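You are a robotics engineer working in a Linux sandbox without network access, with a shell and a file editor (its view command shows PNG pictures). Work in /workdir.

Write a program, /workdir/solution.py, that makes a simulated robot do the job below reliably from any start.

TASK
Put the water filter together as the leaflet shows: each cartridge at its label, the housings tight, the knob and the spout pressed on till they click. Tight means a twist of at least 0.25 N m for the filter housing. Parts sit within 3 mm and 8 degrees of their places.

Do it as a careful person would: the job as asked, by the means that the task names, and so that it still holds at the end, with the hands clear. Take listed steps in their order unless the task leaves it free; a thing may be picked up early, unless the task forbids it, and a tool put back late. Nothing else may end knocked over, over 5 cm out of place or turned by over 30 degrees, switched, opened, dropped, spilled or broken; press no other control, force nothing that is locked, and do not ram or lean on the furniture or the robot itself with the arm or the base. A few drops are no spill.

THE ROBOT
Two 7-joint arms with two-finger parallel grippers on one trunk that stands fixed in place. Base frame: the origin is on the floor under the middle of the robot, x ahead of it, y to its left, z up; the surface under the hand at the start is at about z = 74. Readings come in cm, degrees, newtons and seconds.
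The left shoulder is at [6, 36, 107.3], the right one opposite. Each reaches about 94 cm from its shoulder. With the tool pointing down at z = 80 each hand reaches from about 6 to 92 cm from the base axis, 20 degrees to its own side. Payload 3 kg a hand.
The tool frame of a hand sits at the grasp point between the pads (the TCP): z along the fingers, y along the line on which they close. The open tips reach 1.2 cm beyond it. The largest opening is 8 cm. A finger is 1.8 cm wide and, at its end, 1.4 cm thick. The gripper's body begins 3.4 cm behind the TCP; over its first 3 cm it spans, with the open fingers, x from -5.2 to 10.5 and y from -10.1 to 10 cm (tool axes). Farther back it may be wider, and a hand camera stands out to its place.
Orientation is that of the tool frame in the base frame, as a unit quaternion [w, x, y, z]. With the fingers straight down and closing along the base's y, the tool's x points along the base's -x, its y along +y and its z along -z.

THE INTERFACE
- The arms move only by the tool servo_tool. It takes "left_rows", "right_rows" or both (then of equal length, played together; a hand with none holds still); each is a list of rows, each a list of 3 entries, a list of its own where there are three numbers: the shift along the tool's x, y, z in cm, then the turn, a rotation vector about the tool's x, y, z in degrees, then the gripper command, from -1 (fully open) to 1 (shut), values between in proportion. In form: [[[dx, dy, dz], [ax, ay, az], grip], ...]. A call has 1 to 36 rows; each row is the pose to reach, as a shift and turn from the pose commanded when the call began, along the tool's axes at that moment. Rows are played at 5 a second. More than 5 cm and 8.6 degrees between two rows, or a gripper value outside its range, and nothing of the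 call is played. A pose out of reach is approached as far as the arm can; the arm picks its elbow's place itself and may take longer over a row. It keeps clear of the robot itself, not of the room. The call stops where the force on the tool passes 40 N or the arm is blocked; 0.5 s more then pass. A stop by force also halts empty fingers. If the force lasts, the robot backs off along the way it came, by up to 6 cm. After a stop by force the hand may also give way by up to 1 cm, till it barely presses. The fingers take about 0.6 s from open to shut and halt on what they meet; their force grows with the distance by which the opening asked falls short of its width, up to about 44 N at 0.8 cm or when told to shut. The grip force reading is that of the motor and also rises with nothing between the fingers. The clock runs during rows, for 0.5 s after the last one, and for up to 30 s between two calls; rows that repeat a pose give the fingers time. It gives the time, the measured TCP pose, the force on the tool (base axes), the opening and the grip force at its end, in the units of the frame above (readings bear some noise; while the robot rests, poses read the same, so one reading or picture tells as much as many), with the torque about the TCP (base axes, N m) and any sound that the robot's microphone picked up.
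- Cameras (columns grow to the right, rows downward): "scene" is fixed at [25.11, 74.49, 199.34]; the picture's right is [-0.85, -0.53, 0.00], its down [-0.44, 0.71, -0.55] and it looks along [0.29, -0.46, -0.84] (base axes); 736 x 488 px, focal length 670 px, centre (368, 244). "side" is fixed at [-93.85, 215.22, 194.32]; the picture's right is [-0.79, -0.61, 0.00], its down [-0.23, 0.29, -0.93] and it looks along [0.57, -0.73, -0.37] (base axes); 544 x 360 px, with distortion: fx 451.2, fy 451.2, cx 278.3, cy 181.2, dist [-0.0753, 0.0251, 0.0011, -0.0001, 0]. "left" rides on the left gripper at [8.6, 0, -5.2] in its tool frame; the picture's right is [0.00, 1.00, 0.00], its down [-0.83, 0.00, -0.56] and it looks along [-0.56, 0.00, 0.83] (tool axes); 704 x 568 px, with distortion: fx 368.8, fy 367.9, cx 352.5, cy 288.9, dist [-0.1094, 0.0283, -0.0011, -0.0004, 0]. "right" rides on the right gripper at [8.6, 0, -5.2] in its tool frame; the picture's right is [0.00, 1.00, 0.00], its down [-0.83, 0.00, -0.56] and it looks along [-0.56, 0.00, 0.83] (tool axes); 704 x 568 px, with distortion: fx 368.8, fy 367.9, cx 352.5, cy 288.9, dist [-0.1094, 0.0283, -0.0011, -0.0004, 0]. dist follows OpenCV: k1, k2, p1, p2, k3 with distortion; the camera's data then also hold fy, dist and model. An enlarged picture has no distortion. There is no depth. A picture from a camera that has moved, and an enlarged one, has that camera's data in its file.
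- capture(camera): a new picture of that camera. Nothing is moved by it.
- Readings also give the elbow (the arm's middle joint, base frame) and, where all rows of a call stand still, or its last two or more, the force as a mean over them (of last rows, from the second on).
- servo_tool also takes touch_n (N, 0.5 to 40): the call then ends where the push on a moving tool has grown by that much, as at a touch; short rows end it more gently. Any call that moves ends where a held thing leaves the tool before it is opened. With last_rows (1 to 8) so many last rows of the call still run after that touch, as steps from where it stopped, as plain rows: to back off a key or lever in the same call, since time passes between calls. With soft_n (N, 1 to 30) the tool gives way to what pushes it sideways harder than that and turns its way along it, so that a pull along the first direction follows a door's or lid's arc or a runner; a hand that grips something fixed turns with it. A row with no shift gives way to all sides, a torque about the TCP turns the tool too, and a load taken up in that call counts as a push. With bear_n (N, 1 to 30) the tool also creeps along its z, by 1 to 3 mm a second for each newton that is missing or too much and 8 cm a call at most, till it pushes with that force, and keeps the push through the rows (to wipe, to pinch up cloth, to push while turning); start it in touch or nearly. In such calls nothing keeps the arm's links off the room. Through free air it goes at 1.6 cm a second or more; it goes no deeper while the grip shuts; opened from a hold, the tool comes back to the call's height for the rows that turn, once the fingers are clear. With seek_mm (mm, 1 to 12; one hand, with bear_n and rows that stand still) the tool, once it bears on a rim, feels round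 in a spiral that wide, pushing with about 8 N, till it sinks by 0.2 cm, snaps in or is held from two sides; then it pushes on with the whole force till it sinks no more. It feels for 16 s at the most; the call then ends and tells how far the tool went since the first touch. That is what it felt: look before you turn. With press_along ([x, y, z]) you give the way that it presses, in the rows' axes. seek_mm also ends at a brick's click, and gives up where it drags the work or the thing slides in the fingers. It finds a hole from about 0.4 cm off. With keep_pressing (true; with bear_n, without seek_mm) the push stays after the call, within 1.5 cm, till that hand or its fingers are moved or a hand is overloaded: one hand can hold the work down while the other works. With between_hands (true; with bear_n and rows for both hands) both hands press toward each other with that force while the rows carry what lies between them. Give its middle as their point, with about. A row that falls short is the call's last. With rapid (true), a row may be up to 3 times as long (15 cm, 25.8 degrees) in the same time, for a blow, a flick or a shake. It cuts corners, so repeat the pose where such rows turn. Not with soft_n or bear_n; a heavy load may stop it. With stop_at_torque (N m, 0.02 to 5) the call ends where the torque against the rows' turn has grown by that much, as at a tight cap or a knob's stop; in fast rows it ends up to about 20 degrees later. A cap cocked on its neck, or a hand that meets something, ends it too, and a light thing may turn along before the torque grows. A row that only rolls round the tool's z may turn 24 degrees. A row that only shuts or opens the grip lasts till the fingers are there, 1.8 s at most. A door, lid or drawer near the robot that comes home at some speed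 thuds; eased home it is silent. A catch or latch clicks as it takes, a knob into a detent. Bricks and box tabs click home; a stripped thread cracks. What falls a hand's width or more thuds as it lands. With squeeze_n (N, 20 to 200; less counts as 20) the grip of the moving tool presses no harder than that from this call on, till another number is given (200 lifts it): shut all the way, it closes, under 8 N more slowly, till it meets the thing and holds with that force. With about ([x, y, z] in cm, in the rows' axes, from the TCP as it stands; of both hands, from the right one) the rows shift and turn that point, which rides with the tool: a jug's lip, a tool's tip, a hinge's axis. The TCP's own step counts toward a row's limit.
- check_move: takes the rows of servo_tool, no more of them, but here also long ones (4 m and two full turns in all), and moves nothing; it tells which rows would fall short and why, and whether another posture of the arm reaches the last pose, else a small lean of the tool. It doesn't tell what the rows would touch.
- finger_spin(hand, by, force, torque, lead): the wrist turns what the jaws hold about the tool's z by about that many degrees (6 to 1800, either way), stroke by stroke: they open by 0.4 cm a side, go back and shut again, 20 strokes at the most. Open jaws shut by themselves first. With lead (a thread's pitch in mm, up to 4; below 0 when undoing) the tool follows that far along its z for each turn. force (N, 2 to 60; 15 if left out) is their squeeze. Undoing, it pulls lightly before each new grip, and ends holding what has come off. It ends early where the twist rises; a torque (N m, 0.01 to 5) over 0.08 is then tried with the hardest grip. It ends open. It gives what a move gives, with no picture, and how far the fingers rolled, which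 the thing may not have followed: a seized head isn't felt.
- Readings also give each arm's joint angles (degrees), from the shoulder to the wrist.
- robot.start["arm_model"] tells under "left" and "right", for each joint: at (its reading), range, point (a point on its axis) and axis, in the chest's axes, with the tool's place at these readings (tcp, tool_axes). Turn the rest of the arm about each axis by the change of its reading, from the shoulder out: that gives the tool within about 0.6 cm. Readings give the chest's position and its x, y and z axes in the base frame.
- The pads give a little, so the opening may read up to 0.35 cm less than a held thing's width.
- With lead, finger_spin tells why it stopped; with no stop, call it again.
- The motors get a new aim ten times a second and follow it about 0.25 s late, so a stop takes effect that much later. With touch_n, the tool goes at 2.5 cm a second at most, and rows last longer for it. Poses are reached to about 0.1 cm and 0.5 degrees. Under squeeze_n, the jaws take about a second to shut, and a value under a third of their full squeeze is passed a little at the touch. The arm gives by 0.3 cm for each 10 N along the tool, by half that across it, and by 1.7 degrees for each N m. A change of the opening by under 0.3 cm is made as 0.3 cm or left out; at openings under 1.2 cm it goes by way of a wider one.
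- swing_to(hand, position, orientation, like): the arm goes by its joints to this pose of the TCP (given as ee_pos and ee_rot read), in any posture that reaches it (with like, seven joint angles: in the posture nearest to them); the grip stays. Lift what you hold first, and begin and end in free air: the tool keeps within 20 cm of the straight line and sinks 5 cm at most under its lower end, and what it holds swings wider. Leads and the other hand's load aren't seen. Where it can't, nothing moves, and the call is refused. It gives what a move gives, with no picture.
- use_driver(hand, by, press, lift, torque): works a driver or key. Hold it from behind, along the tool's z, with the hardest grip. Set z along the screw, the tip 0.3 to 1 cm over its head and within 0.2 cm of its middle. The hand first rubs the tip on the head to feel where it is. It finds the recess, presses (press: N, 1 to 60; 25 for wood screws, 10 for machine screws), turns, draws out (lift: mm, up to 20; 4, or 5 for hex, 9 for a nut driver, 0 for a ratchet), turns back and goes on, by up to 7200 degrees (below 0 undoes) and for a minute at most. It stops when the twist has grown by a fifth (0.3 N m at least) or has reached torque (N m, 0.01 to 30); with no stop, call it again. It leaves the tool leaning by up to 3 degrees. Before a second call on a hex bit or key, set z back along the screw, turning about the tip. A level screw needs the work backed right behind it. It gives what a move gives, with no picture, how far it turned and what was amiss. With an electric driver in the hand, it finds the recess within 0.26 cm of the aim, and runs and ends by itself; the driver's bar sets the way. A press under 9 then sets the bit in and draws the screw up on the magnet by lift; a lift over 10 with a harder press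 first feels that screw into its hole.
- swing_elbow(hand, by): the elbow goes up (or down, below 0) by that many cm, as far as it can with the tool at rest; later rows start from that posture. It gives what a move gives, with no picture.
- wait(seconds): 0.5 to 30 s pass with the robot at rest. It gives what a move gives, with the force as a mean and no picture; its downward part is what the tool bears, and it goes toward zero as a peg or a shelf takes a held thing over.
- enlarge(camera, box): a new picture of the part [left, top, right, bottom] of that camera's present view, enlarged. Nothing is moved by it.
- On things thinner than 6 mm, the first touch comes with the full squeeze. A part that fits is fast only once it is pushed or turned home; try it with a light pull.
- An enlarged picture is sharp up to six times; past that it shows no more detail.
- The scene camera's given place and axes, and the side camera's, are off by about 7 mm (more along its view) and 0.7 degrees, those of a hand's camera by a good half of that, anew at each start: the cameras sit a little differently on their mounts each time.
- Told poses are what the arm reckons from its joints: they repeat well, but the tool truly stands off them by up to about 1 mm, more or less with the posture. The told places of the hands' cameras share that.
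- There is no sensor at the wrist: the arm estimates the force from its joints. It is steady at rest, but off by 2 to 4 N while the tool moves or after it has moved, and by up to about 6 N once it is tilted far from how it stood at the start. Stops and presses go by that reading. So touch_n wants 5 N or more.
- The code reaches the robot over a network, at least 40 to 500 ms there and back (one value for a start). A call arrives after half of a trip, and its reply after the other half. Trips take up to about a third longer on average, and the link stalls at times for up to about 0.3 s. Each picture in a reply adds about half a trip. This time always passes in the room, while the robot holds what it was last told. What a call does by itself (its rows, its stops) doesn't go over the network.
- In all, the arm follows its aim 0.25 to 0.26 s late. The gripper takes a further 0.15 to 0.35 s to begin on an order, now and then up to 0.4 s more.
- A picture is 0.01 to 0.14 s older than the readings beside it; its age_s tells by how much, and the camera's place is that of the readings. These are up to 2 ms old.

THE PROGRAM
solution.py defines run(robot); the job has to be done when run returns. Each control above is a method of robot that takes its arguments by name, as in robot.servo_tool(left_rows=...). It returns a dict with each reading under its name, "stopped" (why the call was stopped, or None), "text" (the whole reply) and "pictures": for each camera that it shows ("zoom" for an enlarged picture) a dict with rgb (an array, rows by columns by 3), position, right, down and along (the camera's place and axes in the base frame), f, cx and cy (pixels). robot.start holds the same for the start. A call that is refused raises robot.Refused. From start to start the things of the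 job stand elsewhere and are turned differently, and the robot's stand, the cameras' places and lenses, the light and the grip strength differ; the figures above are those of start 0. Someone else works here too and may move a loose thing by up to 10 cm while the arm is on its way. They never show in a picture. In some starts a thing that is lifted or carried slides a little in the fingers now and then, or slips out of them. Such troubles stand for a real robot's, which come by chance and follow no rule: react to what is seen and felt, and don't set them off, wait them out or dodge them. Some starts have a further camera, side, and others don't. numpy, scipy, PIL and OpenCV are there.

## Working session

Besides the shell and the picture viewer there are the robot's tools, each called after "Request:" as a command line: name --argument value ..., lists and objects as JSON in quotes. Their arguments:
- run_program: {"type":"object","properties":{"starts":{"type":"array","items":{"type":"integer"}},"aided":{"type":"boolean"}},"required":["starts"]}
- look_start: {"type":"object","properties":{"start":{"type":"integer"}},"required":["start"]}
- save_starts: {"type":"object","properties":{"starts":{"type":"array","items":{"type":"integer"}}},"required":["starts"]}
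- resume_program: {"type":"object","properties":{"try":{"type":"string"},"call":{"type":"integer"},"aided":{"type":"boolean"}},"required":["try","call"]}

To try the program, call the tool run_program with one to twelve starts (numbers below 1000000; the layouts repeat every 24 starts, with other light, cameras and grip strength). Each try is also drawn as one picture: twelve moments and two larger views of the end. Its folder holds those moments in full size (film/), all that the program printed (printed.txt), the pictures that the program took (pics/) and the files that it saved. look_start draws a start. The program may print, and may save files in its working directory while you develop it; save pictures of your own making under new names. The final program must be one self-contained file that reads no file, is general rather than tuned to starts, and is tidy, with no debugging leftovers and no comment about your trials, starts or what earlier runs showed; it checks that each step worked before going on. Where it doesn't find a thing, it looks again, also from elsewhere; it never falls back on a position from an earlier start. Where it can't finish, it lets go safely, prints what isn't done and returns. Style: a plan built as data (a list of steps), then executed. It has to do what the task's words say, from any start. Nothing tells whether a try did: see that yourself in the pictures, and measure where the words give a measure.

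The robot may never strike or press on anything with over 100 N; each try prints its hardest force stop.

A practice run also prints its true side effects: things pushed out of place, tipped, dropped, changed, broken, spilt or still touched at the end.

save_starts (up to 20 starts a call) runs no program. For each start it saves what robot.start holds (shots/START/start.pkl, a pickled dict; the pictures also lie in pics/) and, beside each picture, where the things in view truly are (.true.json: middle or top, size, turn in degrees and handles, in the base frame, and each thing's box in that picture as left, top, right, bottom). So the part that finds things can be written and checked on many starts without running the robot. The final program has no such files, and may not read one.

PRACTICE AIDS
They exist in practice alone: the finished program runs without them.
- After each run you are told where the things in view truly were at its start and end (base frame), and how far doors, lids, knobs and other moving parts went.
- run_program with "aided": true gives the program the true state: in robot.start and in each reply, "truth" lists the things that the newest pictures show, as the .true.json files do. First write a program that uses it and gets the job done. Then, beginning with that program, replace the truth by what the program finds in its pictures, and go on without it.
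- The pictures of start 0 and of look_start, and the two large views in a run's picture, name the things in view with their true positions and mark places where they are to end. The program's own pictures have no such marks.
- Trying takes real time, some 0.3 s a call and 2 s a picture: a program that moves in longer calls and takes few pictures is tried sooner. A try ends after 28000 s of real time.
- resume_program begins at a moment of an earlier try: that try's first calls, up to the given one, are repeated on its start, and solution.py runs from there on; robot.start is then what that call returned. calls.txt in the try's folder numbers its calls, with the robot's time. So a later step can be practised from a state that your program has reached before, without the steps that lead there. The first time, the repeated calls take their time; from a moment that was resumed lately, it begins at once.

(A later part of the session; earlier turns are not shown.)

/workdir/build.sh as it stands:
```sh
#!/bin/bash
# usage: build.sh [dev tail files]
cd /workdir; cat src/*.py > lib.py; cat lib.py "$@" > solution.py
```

```bash
cd /workdir; cat src/70_planning.py src/80_fitting.py
```

```text
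# ------------------------------------------------------------------------------------ planning

RISES = (0, 2.5, 6)
TWISTS = np.arange(0, 360, 7.5)
STROKE = 1.6            # in radii of the part that is rolled


class Grip(NamedTuple):
    """The tool's pose in a part's axes, how far the fingers open for it, and how ill it serves."""
    pose: Pose
    opening: float
    cost: float = 0.0


class Move(NamedTuple):
    """One arm meets a part at one pose of its tool, opened so far, and leaves it at another."""
    cost: float
    arm: Arm
    part: Thing
    opening: float
    pick: Pose
    put: Pose


def about_z(pose, twists):
    """The stack of this pose turned about z by each angle."""
    turns = turn(np.outer(twists, Z))
    return Pose(turns @ pose.p, turns @ pose.R)


def grips(kind, final):
    """The grips that keep the hand's body off a part; with final, only those from which it can be fitted."""
    pitches = np.arange(-kind.slant, kind.slant + 1, 10)
    opening = 2 * kind.radius + 1.4
    if kind is SPOUT:
        return [Grip(Pose(SPOUT_GRIP, tool_axes(-90, pitch)), opening) for pitch in pitches]
    if kind is SEAL:
        return [Grip(Pose(kind.holds[0] * Z, tool_axes(0, pitch)), opening - 0.5) for pitch in pitches] + [
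            Grip(Pose(np.array([0, side * SEAL_WALL, hold]), DOWN), 1.6, 8 + 3 * hold) for side in (-1, 1) for hold in kind.holds]
    options = product(pitches, kind.holds[:1], (0,)) if final else product(
        range(-180, 180, 10), kind.holds, (0, 0.5, 0.9) if kind.half < 2 else (0, 0.8))
    found = [Grip(Pose(hold * Z, tool_axes(0, pitch)).nudged(np.array([0, 0, -back, 0, 0, 0])), opening,
                  5 * back * abs(np.sin(np.radians(pitch))) * (kind.half > 2))
             for pitch, hold, back in options if hold * np.cos(np.radians(pitch)) + back < max(1.0, 2 * kind.half)]
    if 1 < kind.half < 2 and not final:
        found.append(Grip(Pose(-0.3 * X, np.stack([Y, Z, X], 1)), opening))
    return [grip for grip in found if clearances(*carried(stack([grip.pose]), BODY_BALLS), kind.solids).min() > -0.1]


def best_picks(arm, part, options, solids):
    """For each grip that the arm can take: its cost, the grip and the tool's pose; the cheapest first."""
    kind = part.shape
    ends = [part.pose, Pose(part.pose.p, part.pose.R @ DOWN)][:1 + kind.reversible]
    found = {}
    for end, (number, grip) in product(ends, enumerate(options)):
        local = about_z(grip.pose, [0] if kind is SPOUT else TWISTS)
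        places, turns = end.place(local.p), end.R @ local.R
        for k in np.flatnonzero((turns[:, 2, 2] < -0.45) & (abs(turns[:, 2, 1]) < 0.52)):
            found.setdefault(grip.opening, []).append((number, Pose(places[k], turns[k])))
    picks = []
    for opening, some in found.items():
        poses = stack([pose for _, pose in some])
        costs = arm.strain(poses, solids, opening, RISES) + 6 * abs(poses.R[:, 2, 1]) + (arm.chain.twist(poses) / 120) ** 2
        picks += [(cost + options[number].cost, number, pose) for cost, (number, pose) in zip(costs, some) if cost < np.inf]
    best = {}
    for cost, number, pose in sorted(picks, key=lambda pick: pick[0]):
        best.setdefault(number, (cost, options[number], pose))
    return list(best.values())


def fittings(arm, kind, grip, seat, solids):
    """The tool's poses that put a part so gripped at its seat, and their costs; the camera should face the labels."""
    local = about_z(grip.pose, [0] if kind is SPOUT else TWISTS)
    poses = Pose(seat.place(local.p), seat.R @ local.R)
    clear = poses.shifted(3 * Z) if grip.opening < 2 else poses
    return poses, arm.strain(clear, solids, grip.opening - 0.5, RISES) + 1.5 * (1 + poses.R[:, :, 0] @ seat.R[:, 1])


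def stagings(arm, kind, grip, places, solids):
    """The tool's poses that set a part so gripped on the table, standing if that can be, and their costs."""
    slack = 26 if kind.half < 2 else 2
    poses, costs = [], []
    for lean in range(-70, 71, 10):
        part = Pose(0 * Z, tool_axes(0, lean)).times(grip.pose.inverse())
        tilt = angle_between(part.R[:, 2], Z)
        tilt = min(tilt, 180 - tilt) if kind.reversible else tilt
        if min(tilt, abs(tilt - 90)) <= slack and (tilt < 45 or not kind.hole):
            height = TABLE - part.place(kind.balls[:, :3])[:, 2].min()
            for place, twist in product(places, TWISTS[::2]):
                poses.append(Pose(np.append(place[:2], height) - turn(twist * Z) @ (part.p * (1, 1, 0)), tool_axes(twist, lean)))
                crosswise = abs((turn(twist * Z) @ part.R[:, 2])[0])
                costs.append(place[2] + (tilt / 10 if tilt < 45 else 12 + abs(tilt - 90) / 10 + 3 * crosswise))
    if not poses:
        return None, np.array([np.inf])
    poses = stack(poses)
    return poses, arm.strain(poses, solids, grip.opening, RISES[::2]) + costs + (arm.chain.twist(poses) / 150) ** 2


def free_places(scene, part):
    """A few roomy places on the table for both arms to reach: x, y and a cost."""
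    places = lattice(np.arange(42, 56, 3), np.arange(-16, 17, 4), (TABLE + 1.5,))
    room = np.min([gaps for solid in scene.solids(part) if (gaps := solid.distance(places)).max() > 2], 0)
    places[:, 2] = 6 * ramp(room, 12, 5) + length(places[:, :2] - (48, 0)) / 12
    return places[np.argsort(places[:, 2] + 99 * (room < 4.5))[:2]]


def carrying_moves(scene, arm, part, options, endings):
    """Moves that begin with one of these grips and end at the best of the poses that endings gives for it."""
    solids, found = scene.solids(part), []
    for cost, grip, pick in best_picks(arm, part, options, solids):
        if all(cost < move.cost - 1 for move in found):
            puts, costs = endings(grip, solids)
            k = costs.argmin()
            if costs[k] < np.inf:
                found.append(Move(cost + costs[k], arm, part, grip.opening, pick, puts.item(k)))
    return found


def mending_moves(scene, arm, part, seat):
    """The fingers at the low and the high side of a seal that lies askew on its neck, and then on either side of the neck."""
    off = (part.pose.p - seat.p) * (1, 1, 0)
    if part.shape is not SEAL or length(off) > 2.2:
        return []
    opening, low = 2 * SEAL.radius + 0.8, unit(off + 3 * part.pose.R[:, 2] * (1, 1, 0))
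    picks = Pose(np.tile([*part.pose.p[:2], BASE_TOP + TIP + 0.15], (len(TWISTS), 1)), turn(np.outer(TWISTS, Z)) @ DOWN)
    costs = arm.strain(picks, scene.solids(part), opening, RISES) + 15 * abs(picks.R[:, :, 0] @ low)
    k = (costs + (arm.chain.twist(picks) / 120) ** 2).argmin()
    return [Move(costs[k], arm, part, opening, picks.item(k), picks.item(k).shifted(-off))] if costs[k] < np.inf else []


def moves_to_seat(scene, arm, part, seat):
    return carrying_moves(scene, arm, part, grips(part.shape, True),
                          lambda grip, solids: fittings(arm, part.shape, grip, seat, solids))


def moves_to_table(scene, arm, part, seat):
    places = free_places(scene, part)
    return carrying_moves(scene, arm, part, grips(part.shape, False),
                          lambda grip, solids: stagings(arm, part.shape, grip, places, solids))


def strokes_to_grip(scene, arm, part, way):
    """How many strokes roll a lying part along way till it can be gripped; None if it meets something first."""
    kind, solids = part.shape, scene.solids(part)
    now = clearances(*carried(stack([level(0, 0, 0)]), part.balls), solids)[0]
    for strokes in range(1, 6):
        rolled = Thing(kind, part.pose.shifted(strokes * STROKE / 2 * kind.radius * way))
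        if (clearances(*carried(stack([level(0, 0, 0)]), rolled.balls), solids)[0] < np.minimum(now, 0) - 0.4).any():
            return None
        if best_picks(arm, rolled, grips(kind, False), solids):
            return strokes
    return None


def fingertips_at(points):
    """The stack of tool poses, leaning and turned in many ways, that put the lowest corner of the shut fingers at these points."""
    leans = [0 * Z] + [lean * heading(side) for lean in (20, 35, 50) for side in range(0, 360, 30)]
    turns = np.array([turn(lean) @ tool_axes(twist) for lean, twist in product(leans, TWISTS[::2])])
    corners = (turns @ (np.tanh(-10 * turns[:, 2]) * (0.9, 1.3, TIP))[..., None])[..., 0]
    return Pose(np.vstack([point - corners for point in points]), np.tile(turns, (len(points), 1, 1)))


def rolling_moves(scene, arm, part, seat):
    """Strokes of the fingertips over a lying part that roll it out of a tight place."""
    kind, axis, solids, found = part.shape, part.pose.R[:, 2], scene.solids(part), []
    if kind.half < 2 or abs(axis[2]) > 0.3:
        return found
    for way in np.outer((1, -1), unit(np.cross(Z, axis))):
        strokes = strokes_to_grip(scene, arm, part, way)
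        if strokes is None:
            continue
        picks = fingertips_at(part.pose.p + kind.radius * (0.95 * Z - 0.3 * way) + np.outer((-0.4, 0, 0.4), kind.half * axis))
        puts = picks.shifted(STROKE * kind.radius * way)
        costs = arm.strain(picks, solids, 0, RISES) + 2 * abs(picks.R[:, :, 1] @ way) + abs(part.pose.local(picks.p)[:, 2]) / 2
        live = costs < np.inf
        costs[live] += arm.strain(puts.item(live), solids, 0, RISES) if live.any() else 0
        k = costs.argmin()
        if costs[k] < np.inf:
            found.append(Move(costs[k] + 5 * strokes, arm, part, 0, picks.item(k), puts.item(k)))
    return found


def viewpoints(arm, points, solids, hiding, count):
    """Poses from which the arm's camera sees these points well, from different sides."""
    target = points.mean(0)
    options = lattice((21, 27, 35, 45), np.arange(-90, 136, 22.5), (15, 30, 45))
    poses = stack([viewpoint(target, *option) for option in options])
    eyes = poses.p + poses.R @ CAMERA_PLACE
    costs = arm.strain(poses, solids, FULL_OPENING) + options[:, 0] / 6 + abs(options[:, 2] - 32) / 20 + (options[:, 1] / 90) ** 2
    costs[clearances(*carried(poses, finger_balls(FULL_OPENING)), solids).min(1) < 2.5] = np.inf
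    for k in np.flatnonzero(costs < np.inf):
        costs[k] += 10 * (1 - unhidden(points, eyes[k], hiding).mean())
    chosen = []
    while len(chosen) < count and costs.min() < np.inf:
        k = costs.argmin()
        chosen.append(poses.item(k))
        costs = costs + 8 * ramp(angle_between(eyes - target, eyes[k] - target), 42, 10)
    return chosen


# ---------------------------------------------------------------------- what the hands do close up

def take_firmly(arm, kind):
    arm.grip(0, squeeze_n=kind.squeeze)
    arm.pause()
    if not max(2 * min(kind.radius, kind.half) - 0.6, 0.3) < arm.width < 2 * kind.radius + 0.3:
        raise Setback(f"the fingers missed the {kind.name}")


def take_by_wall(arm, kind):
    """Pinches the wall of the soft ring, with the fingertips as low as they go."""
    arm.line(arm.pose.shifted(0.3 * arm.pose.R[:, 2]), step=0.1, touch_n=5)
    take_firmly(arm, kind)


def take_lightly(arm, kind):
    """Closes just so far that the soft ring is held and stays round."""
    opening = 2 * kind.radius - 0.06
    for _ in range(20):
        arm.grip(opening, squeeze_n=200)
        forces = [arm.read("gripper_force")]
        while len(forces) < 4 and 0.3 < np.mean(forces) < 3:
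            arm.pause()
            forces.append(arm.read("gripper_force"))
        if 0.75 <= np.mean(forces) <= 2.3:
            return
        opening += np.clip(0.014 * (np.mean(forces) - 1.4), -0.02, 0.012)
        arm.grip(opening + 0.6)
    raise Setback(f"the {kind.name} could not be held")


def work_down(arm, goal, low):
    """Pushes a seal's low side in to its neck, then strokes the high side down off the neck's rim."""
    arm.line(goal, step=0.3, touch_n=8)
    arm.grip(2 * SEAL.radius - 0.05, squeeze_n=200)
    arm.grip(2 * SEAL.radius + 0.6)
    arm.line(goal.shifted(2.3 * Z), step=0.8)
    arm.grip(5.3)
    arm.line(goal.shifted(0.5 * low + 2.3 * Z))
    arm.line(goal.shifted(0.5 * low + 0.3 * Z), step=0.2, touch_n=5)
    arm.line(arm.pose.shifted(-0.55 * low), step=0.04, bear_n=7, press_along=downward(arm))
    arm.line(arm.pose.shifted(RISES[-1] * Z), step=1.2)


def let_go(arm, rise):
    arm.held = None
    arm.grip(max(arm.source.opening - 0.3, arm.width))
    arm.line(arm.pose.shifted(rise * way_up(arm.pose.R)), step=1.2)


def aim(arm, put, target):
    """The tool's pose near put that brings the held part's axis and middle to target's."""
    axis = put.R @ arm.held.pose.R[:, 2]
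    R = swing(axis, np.sign(axis @ target.R[:, 2]) * target.R[:, 2]) @ put.R
    return Pose(target.p - R @ arm.held.pose.p, R)


def downward(arm):
    return (arm.pose.R.T @ -Z).tolist()


def lower(arm, goal):
    """Lowers the tool toward goal and a little beyond, till it touches; gives its height over goal."""
    arm.line(goal.shifted(-0.5 * Z), step=0.4, touch_n=6)
    check_hold(arm)
    return arm.pose.p[2] - goal.p[2]


def check_hold(arm):
    if arm.lost_hold or arm.width < 0.3:
        raise Setback(f"the {arm.held.shape.name} slipped out of the fingers")


def slip_on(arm, goal):
    """Lowers the held part onto or into its place, feeling for the way where it meets a rim."""
    for _ in range(3):
        if lower(arm, goal) < 0.4:
            return
        arm.play([arm.pose] * 4, bear_n=8, seek_mm=4, press_along=downward(arm))
        goal = Pose(np.append(arm.pose.p[:2], goal.p[2]), goal.R)
    raise Setback(f"the {arm.held.shape.name} does not go on")


def lay_round(arm, goal):
    arm.line(goal, step=0.4, touch_n=7)


def screw_on(arm, goal):
    slip_on(arm, goal)
    for _ in range(4):
        arm.reply = arm.robot.finger_spin(hand=arm.name, by=720, force=25, torque=0.4, lead=3)
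        arm.opening = arm.width
        tight = "rose to the torque" in arm.reply["text"]
        if tight:
            break
    if tight and arm.pose.p[2] > goal.p[2] - 0.3:
        arm.reply = arm.robot.finger_spin(hand=arm.name, by=-720, force=35, torque=0.8, lead=-3)
        take_firmly(arm, HOUSING)
        arm.line(arm.pose.shifted(10 * Z), step=0.8, touch_n=12)
        arm.unwind()
        raise Setback("the housing sits cocked on its neck")
    let_go(arm, 8)
    arm.unwind()
    if not tight:
        raise Setback("the housing does not get tight")


def press_on(arm, goal):
    slip_on(arm, goal)
    for force in (25, 30):
        arm.play([arm.pose] * 15, bear_n=force, press_along=downward(arm))
        if "heard" in arm.reply["text"]:
            return
    raise Setback(f"the {arm.held.shape.name} does not click")


class Step(NamedTuple):
    """One part to fit. Heights are counted from its seat, where its middle ends in the base's axes."""
    panel: int          # on the leaflet
    name: str
    kind: Kind          # None for the cartridge that the label at this seat asks for
    seat: np.ndarray
    entry: float        # the height at which it is just clear of what it goes on
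    rest: float         # the height to which it is lowered
    fit: Callable


PLAN = [
    *[Step(2, f"seal round neck {k + 1}", SEAL, NECKS[k] + 0.2 * Z, 2.8, 0.9, lay_round) for k in (2, 1, 0)],
    *[Step(3, f"cartridge at label {k + 1}", None, NECKS[k] + 4.75 * Z, 2.8, 0, slip_on) for k in (0, 1, 2)],
    *[Step(4, f"housing tight on neck {k + 1}", HOUSING, NECKS[k] + 6.05 * Z, 9.1, 0.75, screw_on) for k in (0, 1, 2)],
    Step(5, "knob clicked on its stem", KNOB, STEM + 1.1 * Z, 1.6, 0.3, press_on),
    Step(6, "collar over the socket", COLLAR, SOCKET + 0.7 * Z, 2.2, 0.1, slip_on),
    Step(7, "spout clicked into the socket", SPOUT, SOCKET + 7.8 * Z, 2.5, 0.3, press_on),
]
```

```bash
cd /workdir; cat src/90_job.py dev/log.py dev/t_exp2.py dev/t_lax.py; cat exp/t10.py; cat exp/live.py
```

```text
# ------------------------------------------------------------------------------------- the job

SETBACKS = 8
MOVES = 12
UNSEEN = [block((30, -200, 0), (200, 200, 92)), block((76, -200, 0), (200, 200, 101)), block((-100, -200, 0), (200, -52, 300))]
CLUTTER = block((30, -200, 0), (200, 200, 87))

# For the left hand, and mirrored for the right: a target from the base's middle, distance, twist and slant.
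SURVEY = [((0, 30, -2), 48, 0, 20), ((2, 36, -2), 45, 45, 32), ((2, 20, -2), 45, -35, 30), ((11, 30, -2), 40, 0, 18),
          ((-18, 20, -2), 45, 0, 8)]
CALIBRATION = [((-2.5, 2, 0), *way) for way in ((36, 0, 20), (27, -50, 35), (28, 35, 35), (20, 0, 30), (22, -20, 12), (30, -85, 28))]


class Job:
    def __init__(self, robot):
        self.arms = [Arm(robot, name) for name in ("left", "right")]
        self.scene = Scene()
        self.cartridges = None
        self.lost = True
        self.done = []

    def make_room(self, arm, solids):
        for other in self.arms:
            if other is not arm:
                other.park(solids)

    def tour(self, arm, poses, solids, enough=None):
        """The views from those of these poses that the arm gets to."""
        self.make_room(arm, solids)
        views = []
        for pose in poses:
            if len(views) != enough:
                with suppress(Setback):
                    arm.travel(pose, solids)
                    views.append(arm.look())
        return views

    def round_base(self, arm, ways):
        return [viewpoint(self.scene.base.p + np.multiply(target, (1, arm.side, 1)), distance, arm.side * twist, slant)
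                for target, distance, twist, slant in ways]

    def survey(self):
        """Looks over the whole table with both hands and finds everything anew."""
        scene, views = self.scene, []
        for arm in self.arms:
            views += self.tour(arm, [viewpoint(np.array([68, 4 * arm.side, BASE_TOP]), 46, 0, 25)], UNSEEN)
            scene.spot_base(views)
            views += self.tour(arm, self.round_base(arm, SURVEY), UNSEEN)
        scene.find_fixtures(views)
        if self.cartridges is None:
            self.cartridges = scene.read_labels(self.calibrate(self.arms[1]) + self.calibrate(self.arms[0]))
            for view in views:
                view.update()
        scene.track_base(scene.masked(views), [])
        scene.refit_fixtures(views)
        scene.find_parts(views)
        self.lost = False

    def calibrate(self, arm):
        """Finds how the hand's camera sits, from the base's labels seen from several sides."""
        scene = self.scene
        spout = Thing(SPOUT, scene.fixtures[SPOUT_BOARD].times(level(*HOLDER + SPOUT.half * Z)))
        views = self.tour(arm, self.round_base(arm, CALIBRATION), scene.solids() + spout.solids() + [CLUTTER])
        pose, share = fit_outline(scene.base, BASE.outline, views, (1, 1, 0.03, FIXED, FIXED, 3),
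                                  (1.2, 1, 0.7, 0.5, 0.3, 0.2, 0.12, 0.1), calibrate=True)
        if len(views) < 4 or share < 0.6:
            raise Setback(f"the {arm.name} camera could not be calibrated")
        scene.fixtures[BASE] = Pose(np.append(pose.p[:2], BASE_TOP), pose.R)
        centre_camera(arm, views)
        return views

    def inspect(self, arm, thing, without):
        """Two close views of a part, from different sides."""
        poses = viewpoints(arm, thing.balls[::3, :3], self.scene.solids(), self.scene.solids(without), 4)
        return self.tour(arm, poses, self.scene.solids(), 2)

    def kind_for(self, step):
        return step.kind or self.cartridges[np.argmin(length(np.array(NECKS) - step.seat))]

    def choose(self, steps, arms, parts):
        """The best next move: to a step's seat if that can be, else toward a better grip."""
        ways = ((mending_moves, self.mend), (moves_to_seat, self.fit), (moves_to_table, self.set_down), (rolling_moves, self.roll))
        for (planner, make), step in product(ways, steps):
            seat = self.scene.base.times(level(*step.seat + step.rest * Z))
            found = [move for arm, part in product(arms, parts) if part.shape is self.kind_for(step)
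                     for move in planner(self.scene, arm, part, seat)]
            if found:
                return make, min(found, key=lambda move: move.cost), step
        raise Setback("no part for it can be taken")

    def reach(self, move):
        """Goes over the part and sees that it is still there; gives the tool's pose at it."""
        arm, part = move.arm, move.part
        grip = part.pose.inverse().times(move.pick)
        arm.opening = move.opening
        arm.travel(move.pick.shifted(RISES[-1] * way_up(move.pick.R)), self.scene.solids())
        self.scene.confirm(part, arm.look())
        return part.pose.times(grip)

    def straddle(self, move):
        """Brings the open fingers down on either side of the part."""
        arm, kind = move.arm, move.part.shape
        pick = self.reach(move)
        if not arm.line(pick.shifted(1.5 * way_up(pick.R)), step=0.5, touch_n=9) or not arm.line(pick, step=0.4, touch_n=7):
            raise Setback(f"the fingers met something on their way to the {kind.name}")
        arm.settle(pick)

    def take(self, move):
        """Goes to the part and grips it."""
        arm, part, kind = move.arm, move.part, move.part.shape
        planned = part.pose.p
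        self.straddle(move)
        (take_firmly if kind is not SEAL else take_by_wall if move.opening < 2 else take_lightly)(arm, kind)
        held = arm.pose.inverse().times(part.pose)
        held.p[1] = move.pick.local(planned)[1]
        arm.held, arm.source = Thing(kind, held), move._replace(pick=arm.pose)
        self.scene.loose.remove(part)

    def lift(self, arm):
        arm.line(arm.pose.shifted((4.5 if arm.held.shape is SPOUT else 2.5) * way_up(arm.pose.R)), step=0.5)
        check_hold(arm)
        if arm.held.shape is SEAL:
            self.scene.see_held(arm, arm.look())

    def line_up(self, arm, put, step):
        """Brings the held part right over its seat, by pictures of both; gives the tool's pose at the seat."""
        scene = self.scene
        seat, hover = level(*step.seat + step.rest * Z), (step.entry - step.rest + 1.5) * Z
        goal = scene.base.times(aim(arm, put, seat))
        arm.travel(goal.shifted(hover), scene.solids(), step=2.5)
        for _ in range(4):
            view = arm.look()
            scene.see_held(arm, view)
            scene.track_base([view if arm.held.shape.hole else view.without([arm.pose.place(arm.held.balls[:, :3])])], scene.solids())
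            goal = scene.base.times(aim(arm, put, seat))
            off = length(goal.shifted(hover).p - arm.pose.p)
            arm.line(goal.shifted(hover), step=1)
            if off < 0.4:
                break
        arm.settle(goal.shifted(hover))
        return goal

    def fit(self, move, step):
        """Takes the part, fits it and sees that it sits."""
        arm = move.arm
        put = self.scene.base.inverse().times(move.put)
        self.take(move)
        goal = self.scene.base.times(aim(arm, put, level(*step.seat + step.rest * Z)))
        if length((goal.p - arm.pose.p)[:2]) < 0.4:
            goal = Pose(np.append(arm.pose.p[:2], goal.p[2]), arm.pose.R)
        else:
            self.lift(arm)
            goal = self.line_up(arm, put, step)
        step.fit(arm, goal)
        if arm.held:
            let_go(arm, step.entry + 3)
        self.check(arm, step)

    def mend(self, move, step):
        """Gets a seal that lies on its neck to drop round it."""
        self.straddle(move)
        across = move.put.R[:, 1]
        work_down(move.arm, move.put, across * np.sign(across @ (move.pick.p - move.put.p + 3 * move.part.pose.R[:, 2])))
        self.scene.loose.remove(move.part)
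        self.check(move.arm, step)

    def set_down(self, move, step):
        """Takes the part and sets it on the table, to be taken anew."""
        arm, scene = move.arm, self.scene
        target = move.put.times(move.pick.inverse()).times(move.part.pose)
        self.take(move)
        self.lift(arm)
        arm.travel(move.put.shifted(3 * Z), scene.solids(), step=2.5)
        scene.see_held(arm, arm.look())
        goal = aim(arm, move.put, target)
        arm.line(goal.shifted(1.5 * Z), step=1)
        lower(arm, goal)
        scene.loose.append(Thing(move.part.shape, at_rest(move.part.shape, arm.pose.times(arm.held.pose))))
        let_go(arm, RISES[-1])

    def roll(self, move, step):
        """Rolls a lying part a little way under the shut fingers."""
        arm, stroke = move.arm, move.put.p - move.pick.p
        pick = self.reach(move)
        arm.line(pick.shifted(1.5 * way_up(pick.R)), step=1)
        arm.line(pick.shifted(-0.5 * Z), step=0.3, touch_n=5)
        arm.line(arm.pose.shifted(stroke), step=0.25, bear_n=6, press_along=downward(arm))
        arm.line(arm.pose.shifted(4 * Z), step=0.5)
        move.part.pose = move.part.pose.shifted(stroke / 2)

    def check(self, arm, step):
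        """Sees that the part is at its seat."""
        scene = self.scene
        part = Thing(self.kind_for(step), level(*step.seat))
        scene.fitted.append(part)
        seen = Thing(part.shape, scene.base.times(part.pose))
        views = self.inspect(arm, seen, part)
        scene.fitted.remove(part)
        scene.track_base(scene.masked(views), scene.solids() + seen.solids())
        scene.check_seat(part, views)
        scene.fitted.append(part)
        self.done.append(step.name)

    def advance(self, steps):
        """Makes one move toward these steps."""
        if self.lost:
            self.survey()
        _, move, _ = self.choose(steps, self.arms, self.scene.loose)
        self.scene.track(move.part, self.inspect(move.arm, move.part, move.part))
        make, move, step = self.choose(steps, [move.arm], [move.part])
        make(move, step)

    def recover(self):
        """Puts back what a hand holds and gets the hands clear of the table."""
        self.lost = True
        for arm in self.arms:
            if arm.held:
                with suppress(Setback):
                    check_hold(arm)
                    arm.travel(arm.source.pick.shifted(4.5 * Z), self.scene.solids(), step=2.5)
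                    lower(arm, arm.source.pick)
                let_go(arm, RISES[-1])
            elif arm.pose.p[2] < 92:
                arm.grip(min(arm.width + 1.2, FULL_OPENING))
                arm.line(arm.pose.shifted(4 * way_up(arm.pose.R)), step=1.2)

    def carry_out(self, panel):
        """Does the steps of one panel of the leaflet, in any order; tells whether all are done."""
        setbacks = 0
        for _ in range(MOVES * len(panel)):
            steps = [step for step in panel if step.name not in self.done]
            if not steps or setbacks >= SETBACKS:
                break
            try:
                self.advance(steps)
            except Setback as setback:
                print(f"{steps[0].name}: {setback}")
                setbacks += 1
                self.recover()
        return all(step.name in self.done for step in panel)


def run(robot):
    job = Job(robot)
    for _, panel in groupby(PLAN, key=lambda step: step.panel):
        if not job.carry_out(list(panel)):
            print("Not done:", "; ".join(step.name for step in PLAN if step.name not in job.done))
            break
    for arm in job.arms:
        with suppress(Setback):
            arm.park(job.scene.solids() or UNSEEN)


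# ===== development logging =====
import time as _time, pickle as _pickle, traceback as _tb, os as _os, builtins as _b
np.set_printoptions(precision=2, suppress=True, linewidth=200)
_LOG = open('log.txt', 'w'); _S = dict(clock=0, n=0, calls=0, truth={}, meta=[], job=None, quiet=0); _T0 = _time.time()
_NAMES = {'housing': 'filter housing', 'knob': 'flow knob', 'collar': 'spout collar', 'seal': 'housing seal', 'spout': 'swivel spout', 'base': 'filter base'}
def log(*a): _b.print('%5.0f c%-4d' % (_S['clock'], _S['calls']), *a, file=_LOG); _LOG.flush()
def print(*a): log('!!!', *a); _b.print(*a)
def _true(name, p):
    c = [t for t in _S['truth'].get(_NAMES.get(name, name), [])]
    if not c: return ''
    t = min(c, key=lambda t: length(np.array(t['centre']) - p))
    return 'TRUE d %s tilt %s yaw %s' % (np.array(t['centre']) - p, t.get('tilt'), t.get('yaw'))
class _Robot:
    def __init__(s, r): s._r = r; s.start = r.start; s.Refused = r.Refused
    def __getattr__(s, name):
        def call(**k):
            r = getattr(s._r, name)(**k); _S['calls'] += 1; _S['clock'] = r.get('clock', _S['clock'])
            if r.get('truth'):
                T = {}
                for t in r['truth']: T.setdefault(t['name'], []).append(t)
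                _S['truth'].update(T)
            if name in ('swing_elbow', 'swing_to'): log('    ', name, k['hand'], np.round(r[k['hand'] + '_joint angles']), r['stopped'] or '')
            if name in ('servo_tool', 'finger_spin', 'wait'):
                opts = {a: (np.round(b, 2).tolist() if a == 'press_along' else b) for a, b in k.items() if not a.endswith('rows')}
                h = k.get('hand') or ('left' if 'left_rows' in k else 'right' if 'right_rows' in k else _S.get('h', 'left')); _S['h'] = h
                extra = [l for l in r['text'].split('\n') if any(w in l for w in ('heard', 'since the', 'reach', 'rolled', 'short'))]
                if opts and name != 'wait' or r['stopped'] or extra or r[h + '_gripper_force'] > .25 and name == 'wait':
                    log('    ', name[:5], h[0], opts, np.array(r[h + '_ee_pos']), 'F', r[h + '_force'], 'w', r[h + '_gripper_width'], 'gf', r[h + '_gripper_force'], (r['stopped'] or '')[:90], *[e[:150] for e in extra])
            return r
        return call
def _wrap(owner, name, before=None, after=None):
    f = getattr(owner, name) if not isinstance(owner, dict) else owner[name]
    def g(*a, **k):
        if before: before(*a, **k)
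        t = _time.process_time(); r = f(*a, **k)
        if after: after(r, _time.process_time() - t, *a, **k)
        return r
    if isinstance(owner, dict): owner[name] = g
    else: setattr(owner, name, g)
def _looked(v, t, arm):
    v.number = _S['calls']; j = _S['job']
    _S['meta'].append(dict(call=v.number, hand=arm.name, told=tuple(v.told), f=v.focal, middle=v.middle, pose=tuple(arm.pose), width=arm.width, mount=arm.mount.copy(), white=arm.white,
        held=arm.held and (arm.held.shape.name, tuple(arm.held.pose)), truth=dict(_S['truth']), tag=_S.get('tag'),
        fixtures={k.name: tuple(p) for k, p in j.scene.fixtures.items()}, loose=[(p.shape.name, tuple(p.pose)) for p in j.scene.loose], fitted=[(p.shape.name, tuple(p.pose)) for p in j.scene.fitted]))
    _pickle.dump(_S['meta'], open('meta.pkl', 'wb'))
_wrap(Arm, 'look', after=_looked)
def _draw(tag, views, pose, outline):
    for v in views[:2]:
        im = np.clip((v.rgb - 5) * (200 / np.percentile(v.rgb, 98)), 0, 255).astype('u1'); im[v.open == 0] = im[v.open == 0] * .8
        for q in v.project(pose.place(outline(pose.local(v.pose.p))[0])):
            if abs(q).max() < 3000: cv2.circle(im, (int(q[0] * 16), int(q[1] * 16)), 18, (255, 0, 255), -1, cv2.LINE_AA, 4)
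        cv2.putText(im, '%d %s' % (v.number, tag), (5, 25), 0, .8, (255, 255, 0), 2)
        cv2.imwrite('d%04d_%s.jpg' % (v.number, tag), im[:, :, ::-1])
def _fitted(r, t, pose, outline, views, spread, reaches, *a, **k):
    caller = _tb.extract_stack(limit=4)[-3].name
    if caller in ('refit', 'refit_fixtures'): return
    name = next((s.name for s in [BASE, *STOCK] if s.outline is outline), '?'); R = k.get('axes', np.eye(3))
    log('  fit', caller, name, [v.number for v in views[:3]], 'share %.2f' % r[1], 'moved', (r[0].p - pose.p) @ R, turn_vector(r[0].R @ pose.R.T) @ R, 'at', r[0].p, _true(name, r[0].place((0, -3.6, 0) if name == 'spout' else (0, 0, 0))),
        ('yaw %.1f' % bearing(r[0].R[:, 0])) if name in ('base', 'spout') else '')
    if len(views) < 3: _draw(caller + '_' + name.split()[0], views, r[0], outline)
_wrap(globals(), 'fit_outline', after=_fitted)
def _parts(r, t, scene, views):
    log('parts (%.0f s cpu, total %.0f)' % (t, _time.process_time()))
    for p in scene.loose: log('    ', p.shape.name, p.pose.p, 'tilt %.0f' % p.tilt, _true(p.shape.name, p.pose.p))
_wrap(Scene, 'find_parts', after=_parts)
def _tracked(r, t, scene, p, views):
    log('  track', p.shape.name, p.pose.p, 'tilt %.0f' % p.tilt, _true(p.shape.name, p.pose.p), '%.1fs' % t); _draw('track', views, p.pose, p.shape.outline)
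_wrap(Scene, 'track', after=_tracked)
def _chosen(r, t, *a):
    make, m, step = r
    f = lambda p: 'tw %d lean %d' % (m.arm.chain.twist(p), angle_between(p.R[:, 2], -Z))
    log('  move', make.__name__, step.name[-1], m.arm.name, m.part.shape.name, m.part.pose.p, 'cost %.1f pick[%s] put[%s]' % (m.cost, f(m.pick), f(m.put)), m.put.p, '%.1fs' % t)
_wrap(Job, 'choose', after=_chosen)
_wrap(Job, 'carry_out', before=lambda j, s: (log('=====', s[0].name, 'real %.0f cpu %.0f' % (_time.time() - _T0, _time.process_time())), _S.update(tag=s[0].name)))
_wrap(Job, '__init__', after=lambda r, t, j, robot: _S.update(job=j))
_wrap(Job, 'calibrate', after=lambda r, t, j, arm: log('mount', arm.name, arm.mount))
_travel = Arm.travel
def _travel_logged(arm, *a, **k):
    try: return _travel(arm, *a, **k)
    except Setback as e: log('  travel failed:', e); raise
Arm.travel = _travel_logged
_run = run
def run(robot):
    try: _run(_Robot(robot))
    except BaseException: log(_tb.format_exc()); raise
    finally: log('END real %.0f cpu %.0f' % (_time.time() - _T0, _time.process_time()))
def tr(name, p):
    c = _S['truth'].get(_NAMES.get(name, name), [])
    t = min(c, key=lambda t: length(np.array(t['centre']) - p)); return np.array(t['centre']), t['tilt']
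def creep(job):
    sc = job.scene; arm = job.arms[0]; rng = np.random.default_rng(int(sc.base.p[0] * 10))
    for part in [p for p in sc.loose if p.shape is SEAL]:
      try:
        sc.track(part, job.inspect(arm, part, part)); home = tr('seal', part.pose.p)[0]
        for o in rng.permutation([5.72, 5.70, 5.68, 5.66, 5.64, 5.62, 5.58, 5.5, 5.3, 5.0]):
            R = tool_axes(rng.uniform(-25, 25)); mv = Move(0, arm, part, Pose(part.pose.p + .2 * Z, R), None)
            arm.opening = 6.7; arm.travel(mv.pick.shifted(6 * Z), sc.solids()); sc.confirm(part, arm.look()); pick = Pose(part.pose.p + .2 * Z, R)
            arm.line(pick, step=1); arm.settle(pick); arm.grip(o, squeeze_n=200); rec = []; t0 = _S['clock']
            def note(): t = tr('seal', arm.pose.p); rec.append('%.1fs %.2f/%.1f/[%.1f]' % (_S['clock'] - t0, arm.width, arm.read('gripper_force'), arm.pose.p[2] - t[0][2]))
            note()
            if arm.read('gripper_force') < 20:
                arm.robot.servo_tool
                for rows in ([.5, 1.3, 2.5], [5, 8, 5, 2.5, 1.6], [1.6] * 3, [1.6] * 6, [1.6] * 6):
                    arm.reply = arm.robot.servo_tool(**arm.rows([pick.shifted(z * Z) for z in rows])); note()
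                    if arm.pose.p[2] - tr('seal', arm.pose.p)[0][2] > 1.35: break
                else: arm.line(pick.shifted(max(arm.pose.p[2] - tr('seal', arm.pose.p)[0][2] - .1, 0) * Z), step=.5)
            arm.grip(6.7); arm.line(pick.shifted(6 * Z), step=1.5); c, tilt = tr('seal', pick.p)
            log('#### cmd %.2f' % o, *rec, 'end', c - home, tilt)
            if tilt > 2 or length(c - home) > .45: break
      except Setback as e:
        log('SETBACK', e); job.recover()
def _run(robot):
    job = Job(robot); job.survey(); creep(job)
_check_seat = Scene.check_seat
def _lax(scene, part, views):
    try: _check_seat(scene, part, views)
    except Setback as e:
        if part.shape in (KNOB, SPOUT, COLLAR): log('LAX', e)
        else: raise
Scene.check_seat = _lax
from t7 import *
import time
class FR: pass
def show(m,how):
    f=lambda p:'tw %4d lean %2d'%(m.arm.chain.twist(p),angle_between(p.R[:,2],-Z))
    part=m.put.times(m.pick.inverse()).times(m.part.pose)
    return '%s %s %s %s cost %.1f pick[%s] put[%s] at %s tilt %d'%(how.__name__[-7:],m.arm.name,m.part.shape.name[:7],m.part.pose.p.round(),m.cost,f(m.pick),f(m.put),part.p.round(),angle_between(part.R[:,2],Z))
def simulate(sc,arms,out=print):
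    steps=[st._replace(kind=st.kind or CARTRIDGES[np.argmin(length(np.array(NECKS)-st.seat))]) for st in PLAN]; ok=True
    for group in (steps[:3],steps[3:6],steps[6:9],steps[9:10],steps[10:11],steps[11:]):
        group=list(group); n=0
        while group:
            t=time.time(); n+=1; M=[]
            for how in (moves_to_seat,moves_to_table,rolling_moves):
                for st in group:
                    seat=sc.base.times(level(*st.seat+st.rest*Z))
                    M=sorted([m for a in arms for p in sc.loose if p.shape is st.kind for m in how(sc,a,p,seat)],key=lambda m:m.cost)
                    if M: break
                if M: break
            if not M or n>16:
                out('  NONE',[st.name for st in group],[p.pose.p.round() for p in sc.loose if p.shape in [st.kind for st in group]]); ok=False
                for st in group: sc.loose.remove([p for p in sc.loose if p.shape is st.kind][0]); sc.fitted.append(Thing(st.kind,level(*st.seat)))
                break
            m=M[0]; out('  %.1fs'%(time.time()-t),show(m,how)); part=m.part
            if how is moves_to_seat: sc.loose.remove(part); sc.fitted.append(Thing(st.kind,level(*st.seat))); group=[g for g in group if g is not st]
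            elif how is moves_to_table: part.pose=at_rest(part.shape,m.put.times(m.pick.inverse()).times(part.pose))
            else: part.pose=part.pose.shifted((m.put.p-m.pick.p)/2)
    return ok
def load_scene(s):
    r=FR(); r.start=pickle.load(open(f'/workdir/shots/{s-24}/start.pkl','rb')); arms=[Arm(r,'left'),Arm(r,'right')]
    W=world(s); sc=Scene(); sc.fixtures={w.shape:w.pose for w in sorted(W[:5],key=lambda w:w.shape is not ROOM)}; sc.loose=W[5:]; return sc,arms
if __name__=='__main__':
  for s in map(int,sys.argv[1:]):
    sc,arms=load_scene(s); print(s,sc.base.p); simulate(sc,arms)
import sys,glob,pickle; sys.path.insert(0,'/workdir')
from lib import *
from data import sheet
np.set_printoptions(precision=2,suppress=True,linewidth=190)
K={k.name:k for k in [HOUSING,KNOB,COLLAR,SEAL,BASE,ROOM,LEAFLET,SEAL_BOARD,SPOUT_BOARD,SPOUT]+CARTRIDGES}
NAMES={'housing':'filter housing','knob':'flow knob','collar':'spout collar','seal':'housing seal','spout':'swivel spout'}
class A: pass
class Run:
    def __init__(s,name):
        s.d=glob.glob('/workdir/runs/'+name)[0]; M=pickle.load(open(s.d+'/meta.pkl','rb'))
        F=sorted(glob.glob(s.d+'/pics/*_zoom.png'),key=lambda f:int(f.split('/')[-1].split('_')[0]))[-len(M):]
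        for m,f in zip(M,F): m['file']=f
        s.M={m['call']:m for m in M}; s.mount={m['hand']:m['mount'] for m in M}
    def view(s,c):
        m=s.M[c]; a=A(); a.name=m['hand']; a.mount=s.mount[a.name].copy(); a.white=m['white']; a.pose=Pose(*m['pose']); a.width=m['width']
        a.held=m['held'] and Thing(K[m['held'][0]],Pose(*m['held'][1]))
        p,R=m['told']; rgb=np.ascontiguousarray(cv2.imread(m['file'])[:,:,::-1])
        v=View(dict(right=R[:,0],down=R[:,1],along=R[:,2],position=p,f=m['f'],cx=m['middle'][0]+.5,cy=m['middle'][1]+.5,rgb=rgb),a); v.raw=rgb; v.meta=m; v.number=c; return v
    def scene(s,c):
        m=s.M[c]; sc=Scene(); sc.fixtures={K[n]:Pose(*p) for n,p in m['fixtures'].items()}
        sc.loose=[Thing(K[n],Pose(*p)) for n,p in m['loose']]; sc.fitted=[Thing(K[n],Pose(*p)) for n,p in m['fitted']]; return sc
def crop(v,items,R,n=600,c=None):
    c=items[0][1].p if c is None else c; q=v.project(c); r=R*v.focal/length(c-v.pose.p); k=r/(n/2); T=np.array([[k,0,q[0]-r],[0,k,q[1]-r]])
    im=cv2.warpAffine(v.raw,T,(n,n),flags=cv2.WARP_INVERSE_MAP|cv2.INTER_CUBIC); im=np.clip(im*(200/np.percentile(im,98)),0,255).astype('u1')
    for kind,pose in items:
        for p in (v.project(pose.place(kind.outline(pose.local(v.pose.p))[0]))-q+r)/k:
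            if abs(p).max()<5000: cv2.circle(im,(int(p[0]*16),int(p[1]*16)),22,(255,0,255),-1,cv2.LINE_AA,4)
    cv2.putText(im,str(v.number),(5,22),0,.7,(255,255,0),2)
    return im
```

```bash
cd /workdir; export OMP_NUM_THREADS=1 OPENBLAS_NUM_THREADS=1; ./build.sh; python3 -c "import lib"; cd exp; (timeout 500 python3 t10.py 24 25 26 27 28 29 > /tmp/a.txt 2>&1 &  timeout 500 python3 t10.py 30 31 32 33 34 35 > /tmp/b.txt 2>&1; wait); cat /tmp/a.txt /tmp/b.txt | grep -E "^[0-9]|spout|NONE|Error|seal|g_moves" | cut -c1-170
```

```text
24 [68.65  4.57 77.58]
  2.0s to_seat left seal [62. 36. 76.] cost 1.4 pick[tw   15 lean  0] put[tw   13 lean  0] at [69. -0. 79.] tilt 0
  0.8s to_seat left seal [63. 45. 76.] cost 1.5 pick[tw   15 lean  0] put[tw   36 lean  0] at [68.  8. 79.] tilt 0
  0.4s to_seat left seal [62. 28. 76.] cost 1.5 pick[tw   -7 lean  0] put[tw    6 lean  0] at [67. 16. 79.] tilt 0
  2.7s g_moves right housing [ 72. -53.  77.] cost 14.5 pick[tw  -75 lean 50] put[tw  -75 lean 50] at [ 73. -48.  77.] tilt 90
  2.3s g_moves right housing [ 72. -51.  77.] cost 7.4 pick[tw  -75 lean 34] put[tw  -75 lean 34] at [ 74. -46.  77.] tilt 90
  0.1s to_seat right spout [ 65. -36.  83.] cost 5.3 pick[tw  180 lean  0] put[tw  186 lean  0] at [67. -8. 86.] tilt 0
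25 [74.12 -0.97 77.66]
  3.6s to_seat left seal [74. 39. 76.] cost 1.5 pick[tw   -7 lean  0] put[tw   33 lean  0] at [74.  3. 79.] tilt 0
  2.1s to_seat left seal [72. 22. 76.] cost 1.5 pick[tw   45 lean  0] put[tw    3 lean  0] at [73. 11. 79.] tilt 0
  NONE ['seal round neck 3'] [array([73., 31., 76.])]
  4.2s g_moves right housing [ 92. -36.  77.] cost 8.3 pick[tw  150 lean 35] put[tw  150 lean 35] at [ 88. -33.  77.] tilt 89
  0.1s to_seat right spout [ 72. -41.  83.] cost 5.1 pick[tw  169 lean  0] put[tw  183 lean  0] at [ 72. -14.  86.] tilt 0
26 [ 67.89 -11.1   77.54]
  1.1s to_seat right seal [62. 11. 76.] cost 1.4 pick[tw  -22 lean  0] put[tw   16 lean  0] at [ 69. -16.  79.] tilt 0
  0.7s to_seat left seal [62. 20. 76.] cost 1.3 pick[tw    0 lean  0] put[tw  -21 lean  0] at [67. -8. 79.] tilt 0
  0.4s to_seat left seal [62. 28. 76.] cost 1.5 pick[tw   14 lean  0] put[tw    8 lean  0] at [66.  1. 79.] tilt 0
  0.2s to_seat right spout [ 66. -52.  83.] cost 6.2 pick[tw  177 lean 10] put[tw  188 lean 10] at [ 67. -24.  86.] tilt 0
27 [65.73 -0.02 77.52]
  1.5s to_seat left seal [60. 32. 76.] cost 1.6 pick[tw    0 lean  0] put[tw    7 lean  0] at [66. -5. 79.] tilt 0
  1.0s to_seat left seal [61. 40. 76.] cost 1.8 pick[tw   37 lean  0] put[tw  -29 lean  0] at [66.  3. 79.] tilt 0
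  0.7s to_seat left seal [59. 23. 76.] cost 2.1 pick[tw  -22 lean  0] put[tw   22 lean  0] at [66. 12. 79.] tilt 0
  0.1s to_seat right spout [ 65. -40.  83.] cost 5.5 pick[tw  179 lean  0] put[tw  180 lean  0] at [ 63. -13.  86.] tilt 0
28 [66.59 -1.24 77.54]
  1.1s to_seat left seal [62. 39. 76.] cost 1.3 pick[tw    0 lean  0] put[tw   11 lean  0] at [67. -6. 79.] tilt 0
  0.8s to_seat left seal [62. 30. 76.] cost 1.4 pick[tw    7 lean  0] put[tw  -25 lean  0] at [66.  2. 79.] tilt 0
  0.4s to_seat left seal [62. 22. 76.] cost 1.7 pick[tw  -14 lean  0] put[tw    4 lean  0] at [66. 11. 79.] tilt 0
  0.1s to_seat right spout [ 66. -40.  83.] cost 5.4 pick[tw  180 lean  0] put[tw  184 lean  0] at [ 65. -14.  86.] tilt 0
29 [ 64.74 -11.06  77.44]
  1.2s to_seat right seal [63. 14. 76.] cost 1.4 pick[tw  -22 lean  0] put[tw    9 lean  0] at [ 65. -16.  79.] tilt 0
  0.7s to_seat left seal [61. 31. 76.] cost 1.4 pick[tw  -14 lean  0] put[tw  -28 lean  0] at [65. -8. 79.] tilt 0
  0.5s to_seat left seal [62. 23. 76.] cost 1.3 pick[tw  -15 lean  0] put[tw    1 lean  0] at [64.  1. 79.] tilt 0
  0.1s to_seat right spout [ 65. -50.  83.] cost 6.2 pick[tw  179 lean  9] put[tw  181 lean 10] at [ 62. -24.  86.] tilt 0
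30 [67.96 -0.03 77.53]
  1.2s to_seat left seal [63. 41. 76.] cost 1.3 pick[tw   -7 lean  0] put[tw    3 lean  0] at [68. -5. 79.] tilt 0
  1.1s to_seat left seal [61. 24. 76.] cost 1.4 pick[tw   -7 lean  0] put[tw  -33 lean  0] at [68.  3. 79.] tilt 0
  0.5s to_seat left seal [62. 33. 76.] cost 1.8 pick[tw  -30 lean  0] put[tw   18 lean  0] at [69. 12. 79.] tilt 0
  0.2s to_seat right spout [ 66. -42.  83.] cost 5.6 pick[tw  180 lean  9] put[tw  176 lean 10] at [ 64. -12.  86.] tilt 0
31 [68.58 -0.61 77.51]
  2.0s to_seat left seal [62. 30. 76.] cost 1.3 pick[tw    0 lean  0] put[tw   12 lean  0] at [69. -6. 79.] tilt 0
  0.8s to_seat left seal [62. 38. 76.] cost 1.3 pick[tw   -7 lean  0] put[tw  -24 lean  0] at [68.  3. 79.] tilt 0
  0.4s to_seat left seal [62. 21. 76.] cost 1.3 pick[tw   -7 lean  0] put[tw    5 lean  0] at [68. 11. 79.] tilt 0
  0.1s to_seat right spout [ 65. -40.  83.] cost 5.4 pick[tw  179 lean  0] put[tw  185 lean  0] at [ 67. -13.  86.] tilt 0
32 [65.02  4.8  77.53]
  1.3s to_seat left seal [62. 43. 76.] cost 1.3 pick[tw    0 lean  0] put[tw    2 lean  0] at [65. -0. 79.] tilt 0
  0.9s to_seat left seal [62. 35. 76.] cost 1.3 pick[tw    0 lean  0] put[tw   24 lean  0] at [65.  8. 79.] tilt 0
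  0.4s to_seat left seal [62. 26. 76.] cost 1.5 pick[tw  -37 lean  0] put[tw    2 lean  0] at [66. 17. 79.] tilt 0
  0.1s to_seat right spout [ 65. -35.  83.] cost 5.3 pick[tw  179 lean  0] put[tw  174 lean  0] at [61. -7. 86.] tilt 0
33 [72.22 -5.9  77.51]
  2.2s to_seat left seal [67. 34. 76.] cost 1.4 pick[tw    0 lean  0] put[tw   31 lean  0] at [72. -2. 79.] tilt 0
  1.5s to_seat left seal [66. 25. 76.] cost 1.3 pick[tw   -7 lean  0] put[tw    1 lean  0] at [72.  6. 79.] tilt 0
  NONE ['seal round neck 3'] [array([66., 17., 76.])]
  0.1s to_seat right spout [ 70. -46.  83.] cost 5.7 pick[tw  178 lean  9] put[tw  181 lean 10] at [ 70. -18.  86.] tilt 0
34 [ 63.49 -11.66  77.57]
  1.2s to_seat right seal [60. 13. 76.] cost 1.4 pick[tw  -15 lean  0] put[tw    7 lean  0] at [ 64. -17.  79.] tilt 0
  0.8s to_seat left seal [61. 22. 76.] cost 1.3 pick[tw   14 lean  0] put[tw   30 lean  0] at [63. -8. 79.] tilt 0
  0.3s to_seat left seal [61. 30. 76.] cost 1.3 pick[tw    7 lean  0] put[tw    0 lean  0] at [63.  0. 79.] tilt 0
  0.1s to_seat right spout [ 65. -50.  83.] cost 6.2 pick[tw  179 lean 10] put[tw  180 lean 10] at [ 61. -24.  86.] tilt 0
35 [69.13 -0.86 77.54]
  1.1s to_seat left seal [62. 32. 76.] cost 1.3 pick[tw    0 lean  0] put[tw   12 lean  0] at [70. -6. 79.] tilt 0
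  0.9s to_seat left seal [62. 23. 76.] cost 1.4 pick[tw   -7 lean  0] put[tw   35 lean  0] at [69.  3. 79.] tilt 0
  0.3s to_seat left seal [62. 40. 76.] cost 2.0 pick[tw  -15 lean  0] put[tw    5 lean  0] at [68. 11. 79.] tilt 0
  0.1s to_seat right spout [ 65. -40.  83.] cost 5.5 pick[tw  179 lean  0] put[tw  185 lean  0] at [ 67. -14.  86.] tilt 0
```

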